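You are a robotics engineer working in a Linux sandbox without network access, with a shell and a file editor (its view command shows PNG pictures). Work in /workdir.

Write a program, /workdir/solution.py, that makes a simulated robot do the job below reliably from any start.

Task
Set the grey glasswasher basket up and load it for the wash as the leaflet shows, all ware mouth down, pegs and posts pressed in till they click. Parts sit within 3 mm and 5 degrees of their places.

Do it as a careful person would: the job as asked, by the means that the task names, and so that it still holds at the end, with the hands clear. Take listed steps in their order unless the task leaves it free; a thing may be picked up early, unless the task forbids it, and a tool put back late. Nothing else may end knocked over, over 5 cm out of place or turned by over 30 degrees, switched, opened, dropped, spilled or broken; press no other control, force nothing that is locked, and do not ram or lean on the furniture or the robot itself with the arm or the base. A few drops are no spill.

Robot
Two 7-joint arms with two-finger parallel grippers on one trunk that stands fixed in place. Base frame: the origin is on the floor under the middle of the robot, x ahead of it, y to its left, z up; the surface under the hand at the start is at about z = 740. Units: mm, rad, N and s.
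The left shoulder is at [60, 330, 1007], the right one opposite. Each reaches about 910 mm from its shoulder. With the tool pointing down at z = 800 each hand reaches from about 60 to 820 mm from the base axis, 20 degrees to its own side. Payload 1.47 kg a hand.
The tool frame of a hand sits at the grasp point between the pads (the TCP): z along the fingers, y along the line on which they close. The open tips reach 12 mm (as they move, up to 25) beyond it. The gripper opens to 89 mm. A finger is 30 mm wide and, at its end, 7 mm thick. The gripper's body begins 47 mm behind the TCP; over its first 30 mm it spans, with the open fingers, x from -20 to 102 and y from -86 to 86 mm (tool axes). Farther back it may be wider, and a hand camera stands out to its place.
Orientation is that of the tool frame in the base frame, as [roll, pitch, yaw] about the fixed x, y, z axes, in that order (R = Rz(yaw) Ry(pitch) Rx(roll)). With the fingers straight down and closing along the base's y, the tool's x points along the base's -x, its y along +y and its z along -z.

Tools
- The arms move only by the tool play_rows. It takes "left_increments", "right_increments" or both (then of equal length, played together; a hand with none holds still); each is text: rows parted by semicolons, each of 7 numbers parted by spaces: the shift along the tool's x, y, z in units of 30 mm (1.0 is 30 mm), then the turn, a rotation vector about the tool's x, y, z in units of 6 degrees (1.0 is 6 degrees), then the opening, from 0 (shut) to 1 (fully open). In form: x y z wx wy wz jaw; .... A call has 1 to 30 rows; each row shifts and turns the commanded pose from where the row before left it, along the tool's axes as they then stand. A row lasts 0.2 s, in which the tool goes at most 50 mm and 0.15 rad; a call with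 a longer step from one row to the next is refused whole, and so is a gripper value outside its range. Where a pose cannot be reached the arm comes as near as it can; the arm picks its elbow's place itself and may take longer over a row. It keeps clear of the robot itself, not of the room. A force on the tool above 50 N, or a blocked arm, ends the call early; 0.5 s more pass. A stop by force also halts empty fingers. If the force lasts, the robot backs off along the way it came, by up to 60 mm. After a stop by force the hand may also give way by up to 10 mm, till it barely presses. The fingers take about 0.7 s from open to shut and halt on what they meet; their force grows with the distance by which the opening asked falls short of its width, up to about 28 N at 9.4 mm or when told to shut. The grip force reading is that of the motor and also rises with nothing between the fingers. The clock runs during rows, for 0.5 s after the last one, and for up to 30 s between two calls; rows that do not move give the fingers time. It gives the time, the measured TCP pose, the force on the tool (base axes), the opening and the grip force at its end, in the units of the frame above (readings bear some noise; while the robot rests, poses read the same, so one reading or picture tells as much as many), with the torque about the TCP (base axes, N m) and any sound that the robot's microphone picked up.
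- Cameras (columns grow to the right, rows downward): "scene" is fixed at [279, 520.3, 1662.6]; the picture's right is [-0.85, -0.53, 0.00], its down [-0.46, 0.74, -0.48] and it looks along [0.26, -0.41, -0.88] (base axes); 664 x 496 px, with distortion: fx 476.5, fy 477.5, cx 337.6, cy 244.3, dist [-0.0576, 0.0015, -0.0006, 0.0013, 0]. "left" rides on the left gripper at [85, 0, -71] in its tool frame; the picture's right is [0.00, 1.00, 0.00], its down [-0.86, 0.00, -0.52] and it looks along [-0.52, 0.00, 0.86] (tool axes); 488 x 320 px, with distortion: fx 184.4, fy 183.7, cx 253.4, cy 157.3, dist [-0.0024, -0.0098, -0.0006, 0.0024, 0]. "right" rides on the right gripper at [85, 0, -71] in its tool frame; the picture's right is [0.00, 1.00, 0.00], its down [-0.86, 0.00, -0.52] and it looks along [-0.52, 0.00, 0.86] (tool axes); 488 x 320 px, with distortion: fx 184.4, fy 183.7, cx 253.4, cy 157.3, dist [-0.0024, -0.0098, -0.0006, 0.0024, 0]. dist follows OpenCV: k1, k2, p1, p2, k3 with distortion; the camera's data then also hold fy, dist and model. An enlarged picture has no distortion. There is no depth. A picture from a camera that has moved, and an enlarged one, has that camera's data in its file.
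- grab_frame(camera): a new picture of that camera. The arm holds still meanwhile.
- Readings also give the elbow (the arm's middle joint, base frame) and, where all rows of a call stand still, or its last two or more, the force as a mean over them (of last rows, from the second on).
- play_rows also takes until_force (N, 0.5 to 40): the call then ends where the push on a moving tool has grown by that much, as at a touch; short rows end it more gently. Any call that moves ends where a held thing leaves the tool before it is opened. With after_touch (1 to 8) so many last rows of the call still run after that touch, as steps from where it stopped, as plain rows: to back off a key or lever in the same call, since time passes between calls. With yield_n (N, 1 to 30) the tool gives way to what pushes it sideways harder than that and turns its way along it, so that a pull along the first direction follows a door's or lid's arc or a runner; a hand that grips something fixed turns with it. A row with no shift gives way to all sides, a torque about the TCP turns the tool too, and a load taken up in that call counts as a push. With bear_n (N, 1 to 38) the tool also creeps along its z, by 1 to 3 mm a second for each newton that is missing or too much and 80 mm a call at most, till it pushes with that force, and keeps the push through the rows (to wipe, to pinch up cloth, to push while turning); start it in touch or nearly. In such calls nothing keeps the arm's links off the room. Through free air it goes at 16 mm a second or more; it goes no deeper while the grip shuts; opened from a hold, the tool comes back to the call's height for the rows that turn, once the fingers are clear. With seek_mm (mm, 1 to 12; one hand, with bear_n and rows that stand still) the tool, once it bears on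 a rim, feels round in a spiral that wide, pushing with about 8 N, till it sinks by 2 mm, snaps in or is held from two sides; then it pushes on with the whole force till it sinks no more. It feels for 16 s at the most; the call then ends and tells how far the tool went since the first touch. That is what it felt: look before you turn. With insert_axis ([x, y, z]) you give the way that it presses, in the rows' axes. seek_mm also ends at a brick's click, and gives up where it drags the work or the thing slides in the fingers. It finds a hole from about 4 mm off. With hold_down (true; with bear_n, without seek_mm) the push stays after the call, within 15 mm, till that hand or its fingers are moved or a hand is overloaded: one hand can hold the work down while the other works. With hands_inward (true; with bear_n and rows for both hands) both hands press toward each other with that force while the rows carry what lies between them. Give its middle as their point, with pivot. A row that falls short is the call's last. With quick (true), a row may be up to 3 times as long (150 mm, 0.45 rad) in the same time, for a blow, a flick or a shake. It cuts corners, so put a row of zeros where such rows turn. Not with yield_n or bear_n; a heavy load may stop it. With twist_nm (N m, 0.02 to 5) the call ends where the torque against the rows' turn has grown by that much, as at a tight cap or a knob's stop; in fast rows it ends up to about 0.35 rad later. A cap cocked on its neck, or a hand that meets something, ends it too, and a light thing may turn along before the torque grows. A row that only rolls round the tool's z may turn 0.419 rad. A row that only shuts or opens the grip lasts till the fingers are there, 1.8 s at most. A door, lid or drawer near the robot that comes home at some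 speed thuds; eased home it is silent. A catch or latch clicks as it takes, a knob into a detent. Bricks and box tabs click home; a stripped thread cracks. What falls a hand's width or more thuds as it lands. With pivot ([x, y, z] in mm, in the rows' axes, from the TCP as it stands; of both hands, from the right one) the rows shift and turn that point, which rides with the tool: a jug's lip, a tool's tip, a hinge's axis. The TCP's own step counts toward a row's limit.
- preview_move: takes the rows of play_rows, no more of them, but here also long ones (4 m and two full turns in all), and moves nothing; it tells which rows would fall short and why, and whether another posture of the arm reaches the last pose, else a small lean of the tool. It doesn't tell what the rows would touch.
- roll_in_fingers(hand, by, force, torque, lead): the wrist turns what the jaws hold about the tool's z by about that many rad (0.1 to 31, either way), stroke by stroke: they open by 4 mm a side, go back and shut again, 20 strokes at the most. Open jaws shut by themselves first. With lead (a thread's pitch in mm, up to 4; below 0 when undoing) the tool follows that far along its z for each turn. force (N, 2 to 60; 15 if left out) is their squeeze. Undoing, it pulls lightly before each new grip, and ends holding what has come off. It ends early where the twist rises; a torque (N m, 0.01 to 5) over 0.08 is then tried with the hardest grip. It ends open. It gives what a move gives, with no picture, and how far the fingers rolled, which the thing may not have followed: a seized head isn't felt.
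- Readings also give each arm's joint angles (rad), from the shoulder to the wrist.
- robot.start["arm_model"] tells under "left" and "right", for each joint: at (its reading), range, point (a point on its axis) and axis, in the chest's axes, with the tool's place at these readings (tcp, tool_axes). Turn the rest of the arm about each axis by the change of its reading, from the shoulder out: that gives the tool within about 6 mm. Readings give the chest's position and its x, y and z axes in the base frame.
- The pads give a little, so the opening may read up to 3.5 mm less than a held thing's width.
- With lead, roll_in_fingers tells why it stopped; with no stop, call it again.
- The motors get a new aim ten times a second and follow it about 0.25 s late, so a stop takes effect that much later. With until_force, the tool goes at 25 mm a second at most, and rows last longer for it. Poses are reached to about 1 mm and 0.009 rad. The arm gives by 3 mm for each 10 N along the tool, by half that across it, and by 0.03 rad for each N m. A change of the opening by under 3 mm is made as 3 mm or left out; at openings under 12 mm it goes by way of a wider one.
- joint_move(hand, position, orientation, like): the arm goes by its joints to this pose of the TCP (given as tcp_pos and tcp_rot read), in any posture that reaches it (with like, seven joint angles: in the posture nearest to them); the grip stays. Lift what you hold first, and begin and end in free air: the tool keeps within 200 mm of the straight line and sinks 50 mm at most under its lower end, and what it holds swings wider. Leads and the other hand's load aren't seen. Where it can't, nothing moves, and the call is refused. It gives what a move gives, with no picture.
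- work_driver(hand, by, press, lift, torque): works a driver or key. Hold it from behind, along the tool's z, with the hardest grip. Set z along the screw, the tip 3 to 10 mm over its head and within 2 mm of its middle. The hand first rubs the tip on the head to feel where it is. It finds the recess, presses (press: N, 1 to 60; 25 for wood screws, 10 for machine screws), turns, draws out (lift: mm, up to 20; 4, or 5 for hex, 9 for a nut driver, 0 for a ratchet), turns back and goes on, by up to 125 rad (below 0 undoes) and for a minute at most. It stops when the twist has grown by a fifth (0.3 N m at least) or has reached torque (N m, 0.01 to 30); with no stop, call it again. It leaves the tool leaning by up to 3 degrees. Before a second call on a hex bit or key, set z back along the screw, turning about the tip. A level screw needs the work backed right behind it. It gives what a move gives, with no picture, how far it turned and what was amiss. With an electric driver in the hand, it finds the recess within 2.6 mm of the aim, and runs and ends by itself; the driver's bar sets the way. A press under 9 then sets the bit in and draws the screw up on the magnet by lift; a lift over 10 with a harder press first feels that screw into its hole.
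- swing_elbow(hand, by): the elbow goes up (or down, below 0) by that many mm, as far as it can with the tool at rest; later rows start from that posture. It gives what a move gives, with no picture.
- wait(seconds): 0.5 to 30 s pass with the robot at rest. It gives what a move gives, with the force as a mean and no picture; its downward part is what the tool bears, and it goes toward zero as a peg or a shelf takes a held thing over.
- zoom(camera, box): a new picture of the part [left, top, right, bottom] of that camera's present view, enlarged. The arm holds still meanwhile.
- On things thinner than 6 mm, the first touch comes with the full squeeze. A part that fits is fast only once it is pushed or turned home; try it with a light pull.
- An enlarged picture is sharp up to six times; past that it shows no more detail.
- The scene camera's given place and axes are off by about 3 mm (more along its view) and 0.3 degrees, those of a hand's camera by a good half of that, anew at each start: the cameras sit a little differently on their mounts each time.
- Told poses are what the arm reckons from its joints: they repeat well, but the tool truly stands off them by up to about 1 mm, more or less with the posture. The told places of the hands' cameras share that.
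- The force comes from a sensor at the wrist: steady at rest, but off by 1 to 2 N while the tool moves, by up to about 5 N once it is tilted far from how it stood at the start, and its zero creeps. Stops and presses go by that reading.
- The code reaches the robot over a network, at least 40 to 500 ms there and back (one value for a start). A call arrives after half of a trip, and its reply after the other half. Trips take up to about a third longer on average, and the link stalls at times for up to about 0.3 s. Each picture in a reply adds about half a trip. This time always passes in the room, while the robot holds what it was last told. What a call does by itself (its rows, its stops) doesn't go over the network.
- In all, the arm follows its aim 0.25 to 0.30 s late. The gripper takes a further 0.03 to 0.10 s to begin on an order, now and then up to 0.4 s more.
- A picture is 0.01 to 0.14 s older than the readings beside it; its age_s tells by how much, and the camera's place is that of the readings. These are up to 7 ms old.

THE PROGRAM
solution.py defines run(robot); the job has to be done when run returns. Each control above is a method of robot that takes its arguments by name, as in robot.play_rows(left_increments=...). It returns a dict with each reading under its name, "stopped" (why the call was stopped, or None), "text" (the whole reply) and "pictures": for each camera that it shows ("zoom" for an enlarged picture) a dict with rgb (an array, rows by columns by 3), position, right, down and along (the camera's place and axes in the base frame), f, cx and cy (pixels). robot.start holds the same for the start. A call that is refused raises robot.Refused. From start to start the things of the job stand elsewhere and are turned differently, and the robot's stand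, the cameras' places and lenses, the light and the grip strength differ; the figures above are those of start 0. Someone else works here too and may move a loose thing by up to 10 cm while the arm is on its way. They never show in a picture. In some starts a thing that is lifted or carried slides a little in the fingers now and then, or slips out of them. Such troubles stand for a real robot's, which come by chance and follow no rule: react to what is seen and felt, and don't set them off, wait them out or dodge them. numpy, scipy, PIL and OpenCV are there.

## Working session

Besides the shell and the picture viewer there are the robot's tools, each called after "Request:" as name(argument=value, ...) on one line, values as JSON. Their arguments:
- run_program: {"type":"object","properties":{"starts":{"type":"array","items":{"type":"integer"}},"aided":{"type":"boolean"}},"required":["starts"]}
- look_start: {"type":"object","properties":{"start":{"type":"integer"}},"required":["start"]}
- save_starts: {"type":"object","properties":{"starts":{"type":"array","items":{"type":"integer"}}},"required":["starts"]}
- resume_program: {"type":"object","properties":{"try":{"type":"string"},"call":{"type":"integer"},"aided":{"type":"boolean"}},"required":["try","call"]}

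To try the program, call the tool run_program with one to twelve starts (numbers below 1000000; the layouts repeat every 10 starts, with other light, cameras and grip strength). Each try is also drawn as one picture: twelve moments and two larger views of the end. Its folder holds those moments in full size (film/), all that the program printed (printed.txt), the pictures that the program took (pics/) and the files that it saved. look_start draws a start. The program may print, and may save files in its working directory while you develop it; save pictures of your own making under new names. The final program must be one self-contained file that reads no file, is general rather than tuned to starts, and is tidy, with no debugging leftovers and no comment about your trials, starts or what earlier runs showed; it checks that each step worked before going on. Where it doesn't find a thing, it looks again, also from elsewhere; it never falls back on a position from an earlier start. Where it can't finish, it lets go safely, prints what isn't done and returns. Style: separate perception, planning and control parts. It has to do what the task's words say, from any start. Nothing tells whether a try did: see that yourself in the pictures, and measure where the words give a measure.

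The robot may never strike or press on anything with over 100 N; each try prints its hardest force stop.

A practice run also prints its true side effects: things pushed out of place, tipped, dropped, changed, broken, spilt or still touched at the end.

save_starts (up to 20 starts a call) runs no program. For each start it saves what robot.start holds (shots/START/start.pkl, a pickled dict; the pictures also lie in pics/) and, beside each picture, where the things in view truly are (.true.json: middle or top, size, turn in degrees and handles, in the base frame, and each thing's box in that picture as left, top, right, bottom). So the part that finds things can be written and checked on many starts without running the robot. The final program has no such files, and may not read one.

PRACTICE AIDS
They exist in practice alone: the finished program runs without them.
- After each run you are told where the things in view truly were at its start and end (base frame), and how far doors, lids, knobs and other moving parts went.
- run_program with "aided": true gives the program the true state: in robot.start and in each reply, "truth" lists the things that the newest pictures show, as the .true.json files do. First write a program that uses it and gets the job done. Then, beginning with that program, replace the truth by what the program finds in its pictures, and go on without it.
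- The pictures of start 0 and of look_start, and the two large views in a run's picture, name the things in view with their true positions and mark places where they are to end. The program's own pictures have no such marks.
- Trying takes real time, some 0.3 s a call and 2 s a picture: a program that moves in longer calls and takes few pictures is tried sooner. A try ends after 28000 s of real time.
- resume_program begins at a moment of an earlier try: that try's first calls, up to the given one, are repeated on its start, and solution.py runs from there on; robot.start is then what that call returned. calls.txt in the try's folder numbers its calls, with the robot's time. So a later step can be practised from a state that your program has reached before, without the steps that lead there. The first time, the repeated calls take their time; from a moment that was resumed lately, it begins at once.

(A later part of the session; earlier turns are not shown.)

```bash
cd /workdir; wc -l src/*.py; cat src/30_perception.py
```

```text
   195 src/10_geometry.py
   220 src/20_things.py
   686 src/30_perception.py
   131 src/40_kinematics.py
   649 src/50_planning.py
   262 src/60_control.py
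   529 src/65_skills.py
   161 src/70_job.py
  2833 total
# =============================================================================
# Perception
# =============================================================================

HUES = {"red": (357, 13), "orange": (24, 13), "yellow": (50, 16), "green": (135, 45), "blue": (222, 25)}


def white_balance(pictures):
    """Channel gains that make the mostly grey room grey."""
    pixels = np.vstack([picture["rgb"][::3, ::3].reshape(-1, 3) for picture in pictures]).astype(float)
    pixels = pixels[(pixels.min(1) > 35) & (pixels.max(1) < 225)]
    if not len(pixels):
        return np.ones(3)
    return 1 / np.median(pixels / pixels.mean(1, keepdims=True), axis=0)


def square(pixels):
    """A filter's window of about this width."""
    return np.ones((int(np.clip(pixels, 3, 400)) | 1,) * 2, np.uint8)


class View:
    """A picture, the camera that took it, and the parts of the robot that were in its way."""

    def __init__(self, picture, gains=np.ones(3), mount_error=np.zeros(3), blockers=()):
        self.rgb = (picture["rgb"] * gains).astype(np.float32)
        self.axes = unit([picture[key] for key in ("right", "down", "along")])
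        self.eye = np.asarray(picture["position"], float) + mount_error @ self.axes
        self.focal = np.array([picture["f"], picture.get("fy", picture["f"])])
        self.centre = np.array([picture["cx"], picture["cy"]])
        self.lens = picture.get("dist")
        self.size = np.array(self.rgb.shape[1::-1])
        self.blockers = list(blockers)
        self._images = {}

    def depth(self, points):
        return (points - self.eye) @ self.axes[2]

    def pixel_size(self, points):
        """Millimetres to a pixel at these points."""
        return np.maximum(self.depth(points), 1.0) / self.focal[0]

    def project(self, points):
        local = (points - self.eye) @ self.axes.T
        flat = np.clip(local[..., :2] / np.maximum(local[..., 2:], 1.0), -2, 2)
        if self.lens is not None:
            k1, k2, p1, p2, k3 = self.lens
            x, y = flat[..., 0], flat[..., 1]
            r2 = np.minimum(x * x + y * y, 3.0)
            gain = 1 + r2 * (k1 + r2 * (k2 + r2 * k3))
            flat = np.stack([x * gain + 2 * p1 * x * y + p2 * (r2 + 2 * x * x),
                             y * gain + p1 * (r2 + 2 * y * y) + 2 * p2 * x * y], -1)
        return flat * self.focal + self.centre

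    def sees(self, points, blockers=(), margin=0.0):
        """Which points lie in the picture and are not hidden by the robot or the given solids."""
        pixels = self.project(points)
        inside = (pixels > 2) & (pixels < self.size - 3)
        seen = (self.depth(points) > 20) & inside[..., 0] & inside[..., 1]
        if seen.any():
            points = points[seen]
            screens = near_line(self.blockers + list(blockers), self.eye, *bounding_ball(points))
            if screens:
                seen[seen] = ~np.any([solid.hides(self.eye, points, margin) for solid in screens], 0)
        return seen

    @staticmethod
    def sample(image, pixels):
        return ndimage.map_coordinates(image, [pixels[..., 1], pixels[..., 0]], order=1, mode="nearest")

    def _cached(self, key, make):
        if key not in self._images:
            self._images[key] = make()
        return self._images[key]

    @cached_property
    def smooth(self):
        return cv2.GaussianBlur(self.rgb, (0, 0), 0.8)

    @cached_property
    def channels(self):
        return cv2.split(self.smooth)

    @cached_property
    def light(self):
        return np.log(self.smooth.mean(2) + 12)

    def likeness(self, colour):
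        """An image that is high on things of this colour."""
        def make():
            if colour in ("light", "dark"):
                return self.light if colour == "light" else -self.light
            hue = cv2.cvtColor(self.smooth, cv2.COLOR_RGB2HSV)[..., 0]
            middle, width = HUES[colour]
            off = np.abs((hue - middle + 180) % 360 - 180) / width
            return self.saturation * np.clip((1.25 - off) * 2, 0, 1)
        return self._cached(("likeness", colour), make)

    @cached_property
    def saturation(self):
        top = self.smooth.max(2)
        return (top - self.smooth.min(2)) / (top + 10)

    def blobs(self, kind, pixel_size):
        """An image that is high on patches that have about the colour and the width of a round kind."""
        width = 2 * kind.radius / pixel_size

        def make():
            image = self.likeness(kind.colour).astype(np.float32)
            if kind.glint:
                image = cv2.morphologyEx(image, cv2.MORPH_CLOSE, square(kind.glint / pixel_size))
            if kind.colour == "dark":
                image = np.maximum(image, np.percentile(image, 30)) - np.maximum(self.saturation - 0.3, 0) * 2
                image = cv2.GaussianBlur(image, (0, 0), width / 4)
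            else:
                image = cv2.morphologyEx(image, cv2.MORPH_OPEN, square(0.45 * width))
            return cv2.morphologyEx(image, cv2.MORPH_TOPHAT, square(2.4 * width))
        return self._cached(("blobs", kind, round(width)), make)

    def mask(self, colour, pixel_size):
        """The pixels of this colour; dark means darker than what lies round a post."""
        def make():
            if colour != "dark":
                return self.likeness(colour) > 0.3
            grey = np.minimum(self.light, np.percentile(self.light, 70))
            around = cv2.morphologyEx(grey, cv2.MORPH_CLOSE, square(50 / pixel_size))
            dark = (around - self.light > 0.3) & (self.saturation < 0.45)
            glints, count = ndimage.label(~dark)
            widths = ndimage.maximum(ndimage.distance_transform_edt(~dark), glints, np.arange(count + 1))
            return dark | (2 * widths * pixel_size < 9)[glints]
        return self._cached(("mask", colour), make)

    def inset(self, kind, points):
        """How many millimetres inside the area of the kind's colour each point appears; negative outside."""
        sizes = self.pixel_size(points)

        def make():
            mask = self.mask(kind.colour, np.median(sizes)).astype(np.uint8)
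            mask = cv2.morphologyEx(mask, cv2.MORPH_CLOSE, square(kind.glint / np.median(sizes)))
            return (cv2.distanceTransform(mask, cv2.DIST_L2, 5) - cv2.distanceTransform(1 - mask, cv2.DIST_L2, 5)
                    - (mask - np.float32(0.5)))
        return self.sample(self._cached(("inset", kind), make), self.project(points)) * sizes

    def from_above(self, image, xs, ys, z):
        """The image laid flat on a level plane, and where the plane is in sight."""
        points = lattice(xs, ys, [z]).reshape(len(xs), len(ys), 3)
        return self.sample(image, self.project(points)), self.sees(points)


# --- Fitting a shape to the edges in pictures --------------------------------

def outline(view, thing):
    """Points on the thing's visible edges, with their outward normals in the picture."""
    if thing.kind.marks is not None:
        points = carry(thing.pose, thing.kind.marks[0])
        outward = thing.kind.marks[1] @ thing.pose[:3, :3].T
        pixels = view.project(points)
        along = view.project(points + 0.1 * np.cross(thing.axis, outward)) - pixels
        normals = unit(along[:, ::-1] * (1, -1))
        return points, normals * np.sign(((view.project(points + 0.1 * outward) - pixels) * normals).sum(1))[:, None]
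    hulls = []
    for piece in thing.kind.pieces:
        corners = carry(thing.pose, piece)
        pixels = view.project(corners)
        order = cv2.convexHull(pixels.astype(np.float32), returnPoints=False)[:, 0]
        hulls.append((corners[order], pixels[order]))
    all_points, all_normals = [], []
    for corners, pixels in hulls:
        ways = np.roll(corners, -1, 0) - corners
        sides = np.roll(pixels, -1, 0) - pixels
        lengths = np.linalg.norm(sides, axis=1) * view.pixel_size(corners)
        spacing = np.clip(lengths.sum() / 150, 1.0, 2.0)
        ends = np.cumsum(lengths)
        places = np.arange(spacing / 2, ends[-1], spacing)
        side = np.searchsorted(ends, places)
        points = corners[side] + ways[side] * (1 - (ends[side] - places) / lengths[side])[:, None]
        normals = unit(sides[side, ::-1] * (1, -1))
        normals *= np.sign(((pixels[side] - pixels.mean(0)) * normals).sum(1))[:, None]
        probes = view.project(points) + normals * (0.7 / view.pixel_size(points))[:, None]
        keep = np.ones(len(points), bool)
        for _, other in hulls:
            if other is not pixels:
                keep &= ~inside_hull(other, probes)
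        all_points.append(points[keep])
        all_normals.append(normals[keep])
    return np.vstack(all_points), np.vstack(all_normals)


def inside_hull(hull, pixels):
    sides = np.roll(hull, -1, 0) - hull
    ways = pixels[:, None] - hull
    turns = sides[:, 0] * ways[..., 1] - sides[:, 1] * ways[..., 0]
    return (turns >= 0).all(1) | (turns <= 0).all(1)


def find_edges(view, thing, reach, blockers):
    """Look across the outline for the true edges.

    Returns the outline points in sight, their normals, how far outside of each
    the edge lies (mm), and how clear it is (0 to 1).
    """
    points, normals = outline(view, thing)
    seen = view.sees(points, blockers, 0.3)
    points, normals = points[seen], normals[seen]
    if not len(points):
        return points, normals, np.zeros(0), np.zeros(0)
    sizes = view.pixel_size(points)
    span = max(reach / np.median(sizes), 2.0)
    stride = max(0.5, span / 24)
    lag = max(1, round(1.0 / stride))
    steps = np.arange(-np.ceil(span / stride) - lag, np.ceil(span / stride) + lag + 1) * stride
    pixels = view.project(points)[:, None] + normals[:, None] * steps[:, None]

    def drop(image):
        profile = view.sample(image, pixels)
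        return profile[:, :-2 * lag] - profile[:, 2 * lag:]

    colour = thing.kind.colour
    slope = drop(view.likeness(colour))
    if colour in HUES:
        slope = slope + 0.4 * np.abs(drop(view.light)) * (slope > 0.01)
    else:
        slope = np.maximum(slope, -0.4 * slope)
    steps = steps[lag:-lag]
    each = np.arange(len(points))
    best = (slope * (1 - 0.4 * (steps / steps[-1]) ** 2)).argmax(1)
    clear = np.clip((slope[each, best] - 0.02) / 0.06, 0, 1) * (best > 0) * (best < len(steps) - 1)
    # Blur leaves an edge in place only in the plain colour values, so these give its exact place.
    change = np.stack([drop(channel) for channel in view.channels], -1)
    change = (change * unit(change[each, best])[:, None]).sum(-1)
    best = (change * (np.abs(steps - steps[best, None]) <= max(1.6, stride))).argmax(1)
    weights = np.maximum(change - 0.6 * change[each, best, None], 0)
    weights *= np.abs(steps - steps[best, None]) <= max(1.6, stride)
    return points, normals, (weights * steps).sum(1) / np.maximum(weights.sum(1), 1e-9) * sizes, clear


GLIMPSED = 0.4      # the share of its outline that shows a thing to be where it is expected
LIKELY = 0.55       # the share that will do for toppled ware, which lies among other things
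SURE = 0.65         # the share that has to be found for a thing to count as seen
PLAIN = 0.8         # the same for a peg, which has look-alikes
CLEARLY = 0.1       # the gain in that share that tells one fit from another
LOOSE = (20, 20, 20, 0.5, 0.5, 0.5)
LEVEL = (20, 20, 20, 1e-4, 1e-4, 0.5)
UPRIGHT = (20, 20, 2, 1e-4, 1e-4, 0.5)


def fit(thing, views, freedom=LOOSE, frame=np.eye(3), reaches=(4, 3, 2, 1.2, 0.8), blockers=()):
    """Move a thing till its outline lies on the edges in all views.

    `freedom` tells how far it may be off in shift and turn along the axes of
    `frame`. The score of the result is the share of its outline found.
    """
    pivot, pose = thing.middle, thing.pose
    stiffness, gone = np.diag(1 / np.square(freedom)), np.zeros(6)
    for reach in reaches:
        rows, targets, weights, scales = [], [], [], []
        for view in views:
            points, normals, offsets, clear = find_edges(view, Thing(thing.kind, pose), reach, blockers)
            if not len(points):
                continue
            pixels, sizes = view.project(points), view.pixel_size(points)
            slopes = np.column_stack([((view.project(points + 0.1 * axis) - pixels) * normals).sum(1)
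                                      for axis in np.eye(3)]) * (10 * sizes[:, None])
            rows.append(np.hstack([slopes @ frame, np.cross(points - pivot, slopes) @ frame]))
            targets.append(offsets)
            weights.append(clear * min(1.0, 120 / len(points)) / (0.6 + 4 * sizes ** 2))
            scales.append(np.maximum(reach / 3, 0.7 * sizes))
        if not rows:
            return Thing(thing.kind, pose, 0.0)
        rows, targets, weights, scales = map(np.concatenate, (rows, targets, weights, scales))
        step = np.zeros(6)
        for widen in (3, 1.5, 1, 1):
            robust = weights / (1 + ((rows @ step - targets) / (widen * scales)) ** 2) ** 2
            step = np.linalg.solve(rows.T * robust @ rows + stiffness, rows.T * robust @ targets - stiffness @ gone)
        spin = turn(frame @ step[3:])
        pose = make_pose(pivot + frame @ step[:3] + spin @ (pose[:3, 3] - pivot), spin @ pose[:3, :3])
        pivot, gone = pivot + frame @ step[:3], gone + step
    result = Thing(thing.kind, pose)
    result.score = support(result, views, blockers)
    return result


def steady_fit(thing, views, tight, loose, frame=np.eye(3), reaches=(4, 3, 2, 1.2, 0.8), blockers=()):
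    """Fit with the tight freedom, and with the loose one only where that is clearly better."""
    steady = slide_to_ends(fit(thing, views, tight, frame, reaches, blockers), views, blockers)
    if steady.score > 1 - CLEARLY:
        return steady
    free = fit(thing, views, loose, frame, reaches, blockers)
    return free if free.score > steady.score + CLEARLY else steady


def fit_on_floor(thing, views, reaches, blockers):
    """Fit ware that should stand flat; it may be held up by something, but it can't have sunk in."""
    flat, raised = (fit(thing, views, freedom, reaches=reaches, blockers=blockers)
                    for freedom in ((5, 5, 0.3, 0.001, 0.001, 0.1), (5, 5, 5, 0.05, 0.05, 0.1)))
    return raised if raised.score > flat.score + CLEARLY and raised.pose[2, 3] > thing.pose[2, 3] + 3 else flat


def slide_to_ends(thing, views, blockers=()):
    """The long edges of a divider fit anywhere along its length; find where its ends do too."""
    if thing.kind not in DIVIDERS or thing.score > 0.95:
        return thing
    best = best_of(fit(Thing(thing.kind, thing.pose @ make_pose(X * slide)), views, (8, 1, 1, 0.005, 0.005, 0.005),
                       thing.pose[:3, :3], (6, 4, 3, 2, 1.2, 0.8), blockers) for slide in (-9, 9, -18, 18))
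< truncated lines 315-418 >
...ells[:, 0]], ys[cells[:, 1]]])
        middle, size, angle = cv2.minAreaRect(points.astype(np.float32))
        if not (0.7 * length < max(size) < 1.3 * length and min(size) < 45):
            continue
        axes = turn(Z * (angle + (90 if size[1] > size[0] else 0)) * DEG)
        guesses = [Thing(kind, make_pose(np.array([*middle, top]) + axes[:, 1] * aside, axes))
                   for aside in np.arange(-min(size) / 2, min(size) / 2 + 1, 4)]
        best = best_of(fit(guess, views, (20, 20, 1, 0.01, 0.005, 0.5), axes, (6, 4, 2, 1.2)) for guess in guesses)
        found.append(slide_to_ends(best, views))
    return sorted((thing for thing in found if thing.score > 0.45), key=lambda thing: -thing.score)


def border_gap(kind, views, points, blockers):
    """How far the points appear from the border of its colour; inside counts less, as a twin may lie behind."""
    total, count = 0.25, 0.5
    for view in views:
        seen, inset = view.sees(points, blockers), view.inset(kind, points)
        total, count = total + seen * np.maximum(np.minimum(inset / 8, 0.5), np.minimum(-inset / 6, 1.5)), count + seen
    return total / count


def find_fallen_dividers(kind, views, xs, ys, zs, blockers, taken):
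    """Dividers that lie or lean anyhow, from the points that the views show on the border of their colour."""
    half = kind.solids[0].half[0]
    seeds = lattice(*[np.arange(*limits, 4.0) for limits in (xs, ys, zs)])
    seeds = seeds[sum(np.abs(view.inset(kind, seeds)) < 3 for view in views) > 1]
    seeds = seeds[clearance(seeds, taken) > 4]
    if len(seeds) < 20:
        return []
    seeds = seeds[np.argsort(border_gap(kind, views, seeds, blockers))[:400]]
    a, b, c = seeds[np.random.default_rng(0).integers(len(seeds), size=(3, 8000))]
    normals, lengths = np.cross(b - a, c - a), np.linalg.norm(b - a, axis=1)
    axes = np.stack([unit(b - a), unit(normals), np.cross(unit(b - a), unit(normals))], -1)
    keep = (lengths > 50) & (lengths < 2 * half) & (np.linalg.norm(normals, axis=1) > 8 * lengths)
    middles, axes = ((a + b - axes[..., 2] * DIVIDER_HEIGHT) / 2)[keep], axes[keep]

    def costs(middles, axes, edge):
        points = middles[..., None, :] + edge @ np.swapaxes(axes, -1, -2)
        sunk = np.maximum(zs[0] - 4 - points[..., 2].min(-1), 0) / 30
        return border_gap(kind, views, points, blockers).mean(-1) + sunk

    sides = (-DIVIDER_HEIGHT / 2, DIVIDER_HEIGHT / 2)
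    edge = np.vstack([lattice(np.linspace(-half, half, 16), [0], sides),
                      lattice((-half, half), [0], np.linspace(*sides, 8))])
    ranks, found = costs(middles, axes, lattice(np.linspace(-50, 50, 9), [0], sides)), []
    while len(found) < 12 and np.isfinite(ranks).any():
        k = ranks.argmin()
        slid = middles[k] + np.arange(25 - half, half - 25, 3)[:, None] * axes[k, :, 0]
        pose = make_pose(slid[costs(slid, axes[k], edge).argmin()], axes[k]) @ make_pose(Z * DIVIDER_HEIGHT / 2)
        found.append(fit(Thing(kind, pose), views, LOOSE, reaches=(8, 6, 4, 3, 2, 1.2), blockers=blockers))
        alike = (np.abs((axes[..., :2] * axes[k, :, :2]).sum(1)) > (0.997, 0.96)).all(1)
        ranks[alike & (np.linalg.norm(np.cross(middles - middles[k], axes[k, :, 0]), axis=1) < 7)] = np.inf
    found = without_overlaps(thing for thing in found if thing.score > 0.35)[:3]
    return [right_way_up(slide_to_ends(thing, views, blockers), views, blockers) for thing in found]


def refit_divider(thing, views, blockers):
    """A divider that fits only so-so, sought anew in the space about it."""
    thing = slide_to_ends(thing, views, blockers)
    if thing.kind not in DIVIDERS or thing.score > PLAIN:
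        return thing
    limits = np.column_stack([thing.corners.min(0) - 40, thing.corners.max(0) + 40])
    best = best_of(other for other in find_fallen_dividers(thing.kind, views, *limits, blockers, blockers)
                   if np.linalg.norm(other.middle - thing.middle) < 35 and other.score > thing.score + CLEARLY)
    return Thing(thing.kind, nearest_twin(best, thing.pose), best.score) if best else thing


def right_way_up(divider, views, blockers):
    """The divider, turned over if its slots show at the other edge."""
    def contrast(thing):
        slots, total = carry(thing.pose, thing.kind.slots), 0.0
        for view in views:
            points = slots[view.sees(slots, blockers), None] + np.arange(-8, 8.1, 1)[:, None] * thing.pose[:3, 0]
            colours = np.log(12 + np.stack([view.sample(image, view.project(points)) for image in view.channels], -1))
            departures = np.linalg.norm(colours - np.median(colours, 1, keepdims=True), axis=-1)
            total += np.maximum(departures[:, 5:12].max(1, initial=0) - departures[:, [0, 1, -2, -1]].max(1), 0).sum()
        return total

    over = Thing(divider.kind, divider.pose @ make_pose(-Z * DIVIDER_HEIGHT, turn(X * np.pi)), divider.score)
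    return max((divider, over), key=lambda thing: contrast(thing) + 0.3 * thing.axis[2])


def holder_under(dividers, views, table):
    """The holder, from the dividers that stand in it: the long ones in its first two pairs of clips."""
    guesses = []
    for divider in dividers:
        axes = turn(Z * (yaw_of(divider.pose) % np.pi - np.pi / 2))
        for x in (0, 50) if divider.kind is LONG_DIVIDER else (100, 150):
            guesses.append(make_pose((*divider.pose[:2, 3], table + HOLDER_HEIGHT) - x * axes[:, 0], axes))
    blockers = [solid for divider in dividers for solid in divider.solids]
    agreed = max(guesses, key=lambda pose: sum(pose_gap(pose, other)[0] < 12 for other in guesses))
    return fit(Thing(HOLDER, agreed), views, (3, 3, 0.1, 1e-4, 1e-4, 0.01), reaches=(3, 2, 1.5), blockers=blockers)


def spine(kind):
    """Heights and radii of a row of balls that fill a round thing."""
    length, stem_radius = kind.stem or (0, 0)
    heights = np.linspace(0, kind.height, 9)[1:-1]
    radii = np.minimum(kind.radius_at(heights), np.minimum(heights, kind.height - heights))
    if length:
        heights = np.r_[-length * 0.8, -length * 0.45, heights]
        radii = np.r_[length * 0.2, stem_radius, radii]
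    return heights, radii


def core(thing):
    """The middles of those balls."""
    return thing.pose[:3, 3] + spine(thing.kind)[0][:, None] * thing.axis


def spread_directions(tilts, spacing):
    """Unit vectors at the given angles from the vertical."""
    return np.vstack([circle(np.sin(tilt), max(1, int(2 * np.pi * np.sin(tilt) / spacing)), np.cos(tilt))
                      for tilt in np.multiply(tilts, DEG)])


LYING_OR_STANDING = spread_directions([0, 70, 90, 110, 180], 10 * DEG)
ANY_DIRECTION = spread_directions(range(0, 181, 15), 17 * DEG)


def misfit(kind, views, points, radii, blockers=()):
    """How far balls at these points stick out of the kind's colour, and how many views see them."""
    total, count = np.zeros(points.shape[:-1]), np.zeros(points.shape[:-1])
    for view in views:
        seen = view.sees(points, blockers)
        out = np.clip(radii - view.inset(kind, points), 0, 1.2 * kind.radius) / kind.radius
        total, count = total + seen * out ** 2, count + seen
    return np.where(count > 0, total / np.maximum(count, 1), 0.15), count


def coloured_share(thing, views, blockers=()):
    """How much of the thing's length shows its colour; the stem, which look-alikes lack, counts most."""
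    heights, points = spine(thing.kind)[0], core(thing)
    weights = np.array([view.sees(points, blockers) for view in views]) * np.where(heights < 0, 2, 1)
    inside = np.array([view.inset(thing.kind, points) > -0.5 * view.pixel_size(points) for view in views])
    return (weights * inside).sum() / max(weights.sum(), 1)


def refit_spigot(thing, views, blockers):
    """Fit a peg or post also from a little along its length and end for end, where a fit may stick."""
    kind, trials = thing.kind, []
    end_for_end = make_pose(Z * (kind.height - kind.stem[0]), turn(X * np.pi))
    for start in [make_pose(Z * slide) for slide in (0, -3.5, 3.5)] + [end_for_end]:
        trials.append(fit(Thing(kind, thing.pose @ start), views, blockers=blockers))
        trials[-1].score *= coloured_share(trials[-1], views, blockers)
    return best_of(trials)


def laid_flat(thing, views, floor, blockers):
    """A peg or post that all but lies on the floor, as lying on it if the views bear that out."""
    kind = thing.kind
    rise = floor + kind.radius - thing.middle[2]
    if abs(rise) > 6 or abs(thing.axis[2]) > 0.15:
        return thing
    axes = axes_along(thing.axis * (1, 1, 0), thing.pose[:3, 0])
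    flat = Thing(kind, make_pose(thing.middle + Z * rise - axes[:, 2] * kind.height / 2, axes))
    flat = fit(flat, views, (10, 10, 0.4, 0.003, 0.003, 0.3), reaches=(6, 4, 3, 2, 1.2, 0.8), blockers=blockers)
    flat.score *= coloured_share(flat, views, blockers)
    return flat if flat.score > thing.score - CLEARLY else thing


def blob_strength(kind, views, points, blockers):
    """How plainly the views agree on a patch of the kind's colour and width at the points."""
    total, count = np.zeros(len(points)), np.ones(len(points))
    for view in views:
        seen = view.sees(points, blockers)
        if seen.any():
            image = view.blobs(kind, np.median(view.pixel_size(points[seen])))
            total[seen] += view.sample(image, view.project(points[seen]))
        count += seen
    return total / count


def darker_share(thing, views, blockers):
    """The share of the outline at which a thing is much darker than its surroundings, as a shadow is not."""
    darker = []
    for view in views:
        points, normals = outline(view, thing)
        seen = view.sees(points, blockers)
        if seen.sum() > 0.3 * len(seen):
            pixels, outward = view.project(points[seen]), (normals / view.pixel_size(points)[:, None])[seen]
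            inside = np.median(view.sample(view.light, pixels - 4 * outward))
            darker += list(np.clip((view.sample(view.light, pixels + 5 * outward) - inside - 0.1) / 0.3, 0, 1))
    return np.mean(darker) if darker else 1.0


def find_round(kind, views, xs, ys, heights, directions, freedom=LOOSE, tries=8, blockers=(), taken=()):
    """Pegs, posts or ware with their middles in the given ranges and outside the taken solids, best first."""
    step = kind.radius / 4
    seeds = lattice(np.arange(*xs, step), np.arange(*ys, step), heights)
    seeds = seeds[np.any([view.inset(kind, seeds) > 0.3 * kind.radius for view in views], 0)]
    seeds = seeds[clearance(seeds, taken) > 0.3 * kind.radius]
    if not len(seeds):
        return []
    along, radii = spine(kind)
    strength = blob_strength(kind, views, seeds, blockers)
    strength *= np.clip(1 - 2 * misfit(kind, views, seeds, radii.max(), blockers)[0], 0, 1)
    seeds = seeds[np.argsort(-strength)[:(strength > 0.06).sum()]]
    slides = kind.height / 2 + np.linspace(-1, 1, 11) * (kind.height / 2 - 0.6 * kind.radius)
    reaches = np.array([4, 3, 2, 1.2, 0.8]) * (kind.radius / 10) ** 0.6
    starts = 4
    if not kind.stem and len(directions) > 1:   # the squat outline of ware tells little of how it is turned
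        starts, reaches = 16, np.r_[12, 10, reaches]
    found = []
    for _ in range(tries):
        if not len(seeds):
            break
        gaps = np.linalg.norm(seeds[:, :2] - seeds[0, :2], axis=1)
        nearby = seeds[gaps < 2.5 * step][:8]
        origins = (nearby[:, None, None] - slides[:, None, None] * directions).reshape(-1, 3)
        axes = np.tile(directions, (len(nearby) * len(slides), 1))
        middles = origins[:, 2] + axes[:, 2] * kind.height / 2
        keep = (middles > min(heights) - 2) & (middles < max(heights) + 2)
        origins, axes = origins[keep], axes[keep]
        costs = misfit(kind, views, origins[:, None] + along[:, None] * axes[:, None], radii, blockers)[0].mean(1)
        trials = []
        while len(trials) < starts and costs.min() < 0.2:
            k = costs.argmin()
            trials.append(fit(Thing(kind, make_pose(origins[k], axes_along(axes[k]))), views, freedom,
                              reaches=reaches, blockers=blockers))
            trials[-1].score *= coloured_share(trials[-1], views, blockers)
            costs[(axes @ axes[k] > 0.85) & (np.linalg.norm(origins - origins[k], axis=1) < kind.radius)] = np.inf
        best = best_of(trials)
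        spent = gaps < kind.radius
        if best is not None and best.score > 0.4:
            spent |= clearance(seeds, best.solids) < 0.3 * kind.radius
            found.append(best)
        seeds = seeds[~spent]
    return without_overlaps(found)


def find_leaflet(views, xs, ys, table):
    """The leaflet as a leaning slab, from the bright edge along its foot."""
    xs, ys = np.arange(*xs, 3.0), np.arange(*ys, 3.0)
    total, count = 0, 0
    for view in views:
        flat, seen = view.from_above(view.light, xs, ys, table)
        seen = seen[:-4] & seen[4:]
        total, count = total + seen * (flat[4:] - flat[:-4] > 0.3), count + seen
    cells = np.argwhere(total > 0.6 * count)
    points = np.column_stack([xs[cells[:, 0]] + 6, ys[cells[:, 1]], np.full(len(cells), table)])
    best = (200, None)
    for yaw in np.arange(-25, 25.1, 1.0) * DEG:
        local = points @ turn(Z * yaw)
        counts, edges = np.histogram(local[:, 0], np.arange(0, 1500, 3))
        counts = np.convolve(counts, np.ones(3), "same")
        if counts.max() > best[0]:
            ahead = edges[counts.argmax()] + 1.5
            aside = np.sort(local[np.abs(local[:, 0] - ahead) < 5, 1])
            dense = aside[:-40][aside[40:] - aside[:-40] < 60]
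            if len(dense):
                best = (counts.max(), make_pose(turn(Z * yaw) @ (ahead, dense[0], table), turn(Z * yaw)))
    if best[1] is None:
        return []
    return [Solid.box((-3, 60), (-8, 600), (0, 310)).at(best[1] @ make_pose(axes=turn(Y * LEAFLET_LEAN)))]


def find_canisters(views, xs, ys, table):
    """The space taken by the canisters beside the work and by what stands behind them, from the blue cap."""
    spots = lattice(np.arange(*xs, 3.0), np.arange(*ys, 3.0), [table + CANISTER_HEIGHT])
    insets = np.array([np.where(view.sees(spots), view.inset(LONG_DIVIDER, spots), np.inf) for view in views]).min(0)
    insets[np.isinf(insets)] = 0
    if insets.max() < 9:
        return []
    cap = make_pose(spots[insets.argmax()] - Z * CANISTER_HEIGHT)
    return [Solid.box((-42, 42), (-400, 48), (0, CANISTER_HEIGHT)).at(cap),
            Solid.box((115, 400), (-400, 0), (0, 300)).at(cap)]


def without_overlaps(things):
    """The best-scoring things that do not stand in each other."""
    kept = []
    for thing in sorted(things, key=lambda thing: -thing.score):
        points, gap = (thing.middle, 8) if thing.kind in DIVIDERS else (core(thing), 0.3 * thing.kind.radius)
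        if all(clearance(points, other.solids).min() > gap for other in kept):
            kept.append(thing)
    return kept
```

```bash
cd /workdir; cat src/70_job.py
```

```text
# =============================================================================
# The job
# =============================================================================

class Job:
    """Fills the leaflet's places one by one, and sets right what goes wrong on the way."""

    def __init__(self, robot):
        self.rig, self.scene = Rig(robot), Scene()
        self.scout = Scout(self.rig, self.scene)
        self.handler = Handler(self.rig, self.scene, self.scout)

    @property
    def carrier(self):
        return next((arm for arm in self.rig.arms if arm.held), None)

    def persist(self, what, step, done=None, tries=24):
        """Repeat a step till it is done, or else till it goes through; tells whether that came about."""
        trouble = None
        while tries > 0:
            try:
                if trouble:
                    self.recover(trouble)
                trouble = None
                if done and done():
                    return True
                step()
                if not done:
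                    return True
            except Trouble as raised:
                print(f"{what}: {raised}")
                trouble = raised
            tries -= 8 if isinstance(trouble, Lost) else 1
        return bool(done and done())

    def recover(self, trouble):
        self.part_arms(all_the_way=isinstance(trouble, Blocked))
        if isinstance(trouble, Astray) and trouble.thing.kind is BASKET:
            if not self.scout.check_basket():
                self.scout.find_basket()
        elif isinstance(trouble, Astray):
            place = self.scene.place_under(trouble.thing) if isinstance(trouble, Slipped) else None
            if place:
                place.thing = Thing(place.kind, place.pose)
            else:
                self.scout.look_round(trouble.thing)

    def part_arms(self, all_the_way=True):
        """Get the arms to their rests, whichever is free to go first; or else only one of them."""
        arms = sorted(self.rig.arms, key=lambda arm: (bool(arm.held), -arm.pose[2, 3]))
        for attempt, arm in enumerate(arms * 3):
            if not all_the_way and any(arm.parked for arm in arms):
                return
            try:
                self.scout.park(arm)
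            except Blocked:
                if attempt:
                    away = unit((arm.pose - self.rig.other(arm).pose)[:3, 3] * (1, 1, 0))
                    arm.feel(40 * away + 40 * Z, 8, 5)

    def get_ready(self):
        for arm in self.rig.arms:
            arm.change_posture(arm.rest)
        self.scout.find_basket()
        self.scout.survey(WARE)
        self.scout.survey(DIVIDERS + PEGS + [POST])

    def advance(self, place):
        """Take the next step that brings a thing to this place."""
        arm = self.carrier
        if arm is None:
            return self.handler.mend(place) if place.thing else self.fetch(place)
        if arm.held.kind is place.kind and not place.thing and not arm.grasp.rough:
            _, tool = plan_place(arm.chain, self.scene, place, arm.grasp)
            if tool is not None:
                return self.handler.seat(arm, place, tool)
            plan = plan_handover(arm.chain, self.rig.other(arm).chain, self.scene, place, arm.grasp)
            if plan is not None:
                return self.handler.hand_over(arm, *plan)
        return self.handler.lay_down(arm)

    def fetch(self, place):
        """Pick up a thing for the place, or else a neighbour that bars the way to it."""
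        scene = self.scene
        thing, views = self.scout.locate(place.kind)
        _, grasp, arm = self.handler.best_pick(scene, thing, place)
        if grasp is not None:
            return self.handler.pick(thing, views, grasp, arm)
        neighbours = sorted(scene.loose, key=lambda other: np.linalg.norm(other.middle - thing.middle))[1:3]
        in_the_way = next((other for other in neighbours if other.kind.stem
                           and self.handler.best_pick(scene.variant([other]), thing, place)[1]), None)
        scene.misses.append(thing.middle)
        if in_the_way is None:
            raise Trouble(f"the {thing.kind.name} lies where it can't be taken")
        return self.shift(in_the_way)

    def shift(self, hint):
        """Move a peg or post to a free spot."""
        place = self.scene.next_place(hint.kind)
        thing = None
        if place and not self.carrier:
            thing, views = self.scout.inspect(hint)
        if thing:
            _, grasp, arm = self.handler.best_pick(self.scene, thing, place)
            if grasp is None:
                raise Trouble(f"the {thing.kind.name} lies where it can't be taken")
            self.handler.pick(thing, views, grasp, arm)
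        if self.carrier:
            self.handler.lay_down(self.carrier)

    def hemmed_in_posts(self):
        """The posts that would be hard to reach once the ware and the other posts stand in the basket."""
        scene, finished = self.scene, self.scene.variant(finished=True)
        return [thing for thing in scene.loose
                if thing.kind is POST and thing.score > 0.55 and clearance(thing.middle, [scene.inside]) < 130
                and self.handler.best_pick(finished, thing, finished.places[-1])[0] > DETOUR_COST]

    def review(self):
        """Measure all the ware once more, since later steps may have shifted it."""
        views = self.handler.registered(self.scout.basket_views())
        for place in self.scene.places:
            if place.kind in WARE:
                self.handler.measure(place, views)

    def fill(self, kinds):
        """Go through the places of these kinds in their order; tells whether all of them got done."""
        return all(self.persist(place.name, lambda: self.advance(place), lambda: place.done)
                   for place in self.scene.places if place.kind in kinds)

    def check_ware(self, leeway):
        """Set right any ware that is off by more than the leeway; tells whether all of it now sits well."""
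        for place in self.scene.places:
            place.leeway = max(place.leeway, leeway)
        self.persist("looking over the ware", self.review, tries=3)
        return self.fill(WARE)

    def work(self):
        """Take the leaflet's steps, each only once the one before is done."""
        if not self.fill(DIVIDERS + PEGS):
            return
        for post in self.hemmed_in_posts():
            self.persist("making room", lambda: self.shift(post), tries=3)
        if self.fill(WARE) and self.check_ware(2.2) and self.fill([POST]):
            self.check_ware(MOST_LEEWAY)

    def finish(self):
        for way in (self.handler.lay_down, self.handler.leave):
            self.persist("letting go", lambda: way(self.carrier), lambda: not self.carrier, 4)
        self.persist("parking", self.part_arms, lambda: all(arm.parked for arm in self.rig.arms), 3)
        for place in self.scene.places:
            if not place.done:
                print(f"not done: the {place.name}")

    def run(self):
        if self.persist("looking over the table", self.get_ready, tries=3):
            self.work()
        self.finish()


def run(robot):
    Job(robot).run()
```

```bash
cd /workdir; sed -n 312,420p src/30_perception.py
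```

```text
def proven(thing):
    toppled = thing.kind in WARE and not thing.upright
    return thing.score > (PLAIN if thing.kind in PEGS else LIKELY if toppled else SURE)


def support(thing, views, blockers=()):
    """The share of the outline in sight that has a clear edge close by."""
    found, total = 0.0, 0
    for view in views:
        points, _, offsets, clear = find_edges(view, thing, 2.5, blockers)
        found += (clear * (np.abs(offsets) < 0.8 + 0.6 * view.pixel_size(points))).sum()
        total += len(points)
    return found / max(total, 25)


SHIFT_ONLY = (10, 10, 10, 1e-5, 1e-5, 1e-5)


def measure_mount(view, tool):
    """How far the camera stands off its told place, in its own axes, judged by the open fingers."""
    told = OPEN_FINGERS.at(tool)
    view.blockers = []
    seen = fit(told, [view], SHIFT_ONLY, reaches=(4, 3, 2, 1.2, 0.8, 0.6))
    return view.axes @ (told.pose - seen.pose)[:3, 3] if seen.score > 0.75 else None


def register(view, landmark, blockers):
    """Shift the view so that it agrees with the landmark; tells whether the landmark is there."""
    seen = fit(landmark, [view], (2, 2, 0.7, 1e-5, 1e-5, 1e-5), view.axes.T, (3, 2, 1.2, 0.8), blockers)
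    shift = (landmark.pose - seen.pose)[:3, 3]
    if seen.score < 0.55 or np.linalg.norm(shift) > 3.5:
        return False
    view.eye = view.eye + shift
    return True


def find_in_hand(guess, tool, views, blockers):
    """A held thing, which may have slid or swung between the pads; None if it can't be made out."""
    pads, frame = tool @ make_pose(Z * 12), tool[:3, :3]
    best = Thing(guess.kind, guess.pose, 0.0)
    if not guess.kind.stem:
        best = fit(guess, views, (0.7, 0.7, 1, 0.002, 0.002, 0.003), frame, blockers=blockers)
    to_beat = best.score + CLEARLY
    for swing, aside, along in itertools.product((0, -0.2, 0.2, -0.45, 0.45), (0, -8, 8), (0, 8, -8, 16)):
        start = guess.at(pads @ make_pose((aside, 0, along), turn(Y * swing)) @ inverse(pads))
        seen = fit(start, views, (8, 1.5, 8, 0.05, 0.3, 0.05), frame, (5, 4, 3, 2, 1.2, 0.8), blockers)
        if seen.score > to_beat:
            best, to_beat = seen, seen.score
        if best.score > SURE:
            break
    best = refit_divider(best, views, blockers)
    return best if best.score > 0.5 else None


# --- Finding things without a guess ------------------------------------------

def match_marks(kind, views, xs, ys, heights, yaws, step=2.0):
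    """Search level planes for the light rims of the basket or the holder."""
    points, outward = kind.marks
    half = int(np.abs(points[:, :2]).max() * 1.5 / step) + 2
    xs, ys = (np.arange(low - half * step, high + half * step, step) for low, high in (xs, ys))
    best = (-np.inf, None)
    for z in heights:
        total, count = np.zeros((len(xs), len(ys)), np.float32), 1e-3
        for view in views:
            flat, seen = view.from_above(view.light, xs, ys, z + points[:, 2].max())
            ridges = cv2.morphologyEx(flat, cv2.MORPH_TOPHAT, np.ones((5, 5), np.uint8))
            total, count = total + np.minimum(ridges, 0.4) * seen, count + seen
        ridges = (total / count).astype(np.float32)
        for yaw in yaws:
            template = np.zeros((2 * half + 1, 2 * half + 1), np.float32)
            for inset, weight in ((2.3, 1), (-2.5, -1)):
                cells = np.rint((points - inset * outward) @ turn(Z * yaw).T / step).astype(int) + half
                np.add.at(template, (cells[:, 0], cells[:, 1]), weight / len(points))
            response = cv2.matchTemplate(ridges, template, cv2.TM_CCORR)
            i, j = np.unravel_index(response.argmax(), response.shape)
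            if response[i, j] > best[0]:
                best = (response[i, j], make_pose((xs[i + half], ys[j + half], z), turn(Z * yaw)))
    return Thing(kind, best[1])


def find_dividers(kind, views, xs, ys, top):
    """Dividers that stand with their upper edge at the given height, best first."""
    xs, ys = np.arange(*xs, 1.5), np.arange(*ys, 1.5)
    votes = np.ones((len(xs), len(ys)))
    counts = np.zeros_like(votes)
    for view in views:
        flat, seen = view.from_above(view.likeness(kind.colour), xs, ys, top - 1)
        votes = np.where(seen, np.minimum(votes, flat), votes)
        counts += seen
    mask = cv2.dilate(((votes > 0.2) & (counts > 0)).astype(np.uint8), np.ones((5, 5), np.uint8))
    labels, count = ndimage.label(mask)
    length = 2 * kind.solids[0].half[0]
    found = []
    for label in range(1, count + 1):
        cells = np.argwhere(labels == label)
        points = np.column_stack([xs[cells[:, 0]], ys[cells[:, 1]]])
        middle, size, angle = cv2.minAreaRect(points.astype(np.float32))
        if not (0.7 * length < max(size) < 1.3 * length and min(size) < 45):
            continue
        axes = turn(Z * (angle + (90 if size[1] > size[0] else 0)) * DEG)
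        guesses = [Thing(kind, make_pose(np.array([*middle, top]) + axes[:, 1] * aside, axes))
                   for aside in np.arange(-min(size) / 2, min(size) / 2 + 1, 4)]
        best = best_of(fit(guess, views, (20, 20, 1, 0.01, 0.005, 0.5), axes, (6, 4, 2, 1.2)) for guess in guesses)
        found.append(slide_to_ends(best, views))
    return sorted((thing for thing in found if thing.score > 0.45), key=lambda thing: -thing.score)


def border_gap(kind, views, points, blockers):
```

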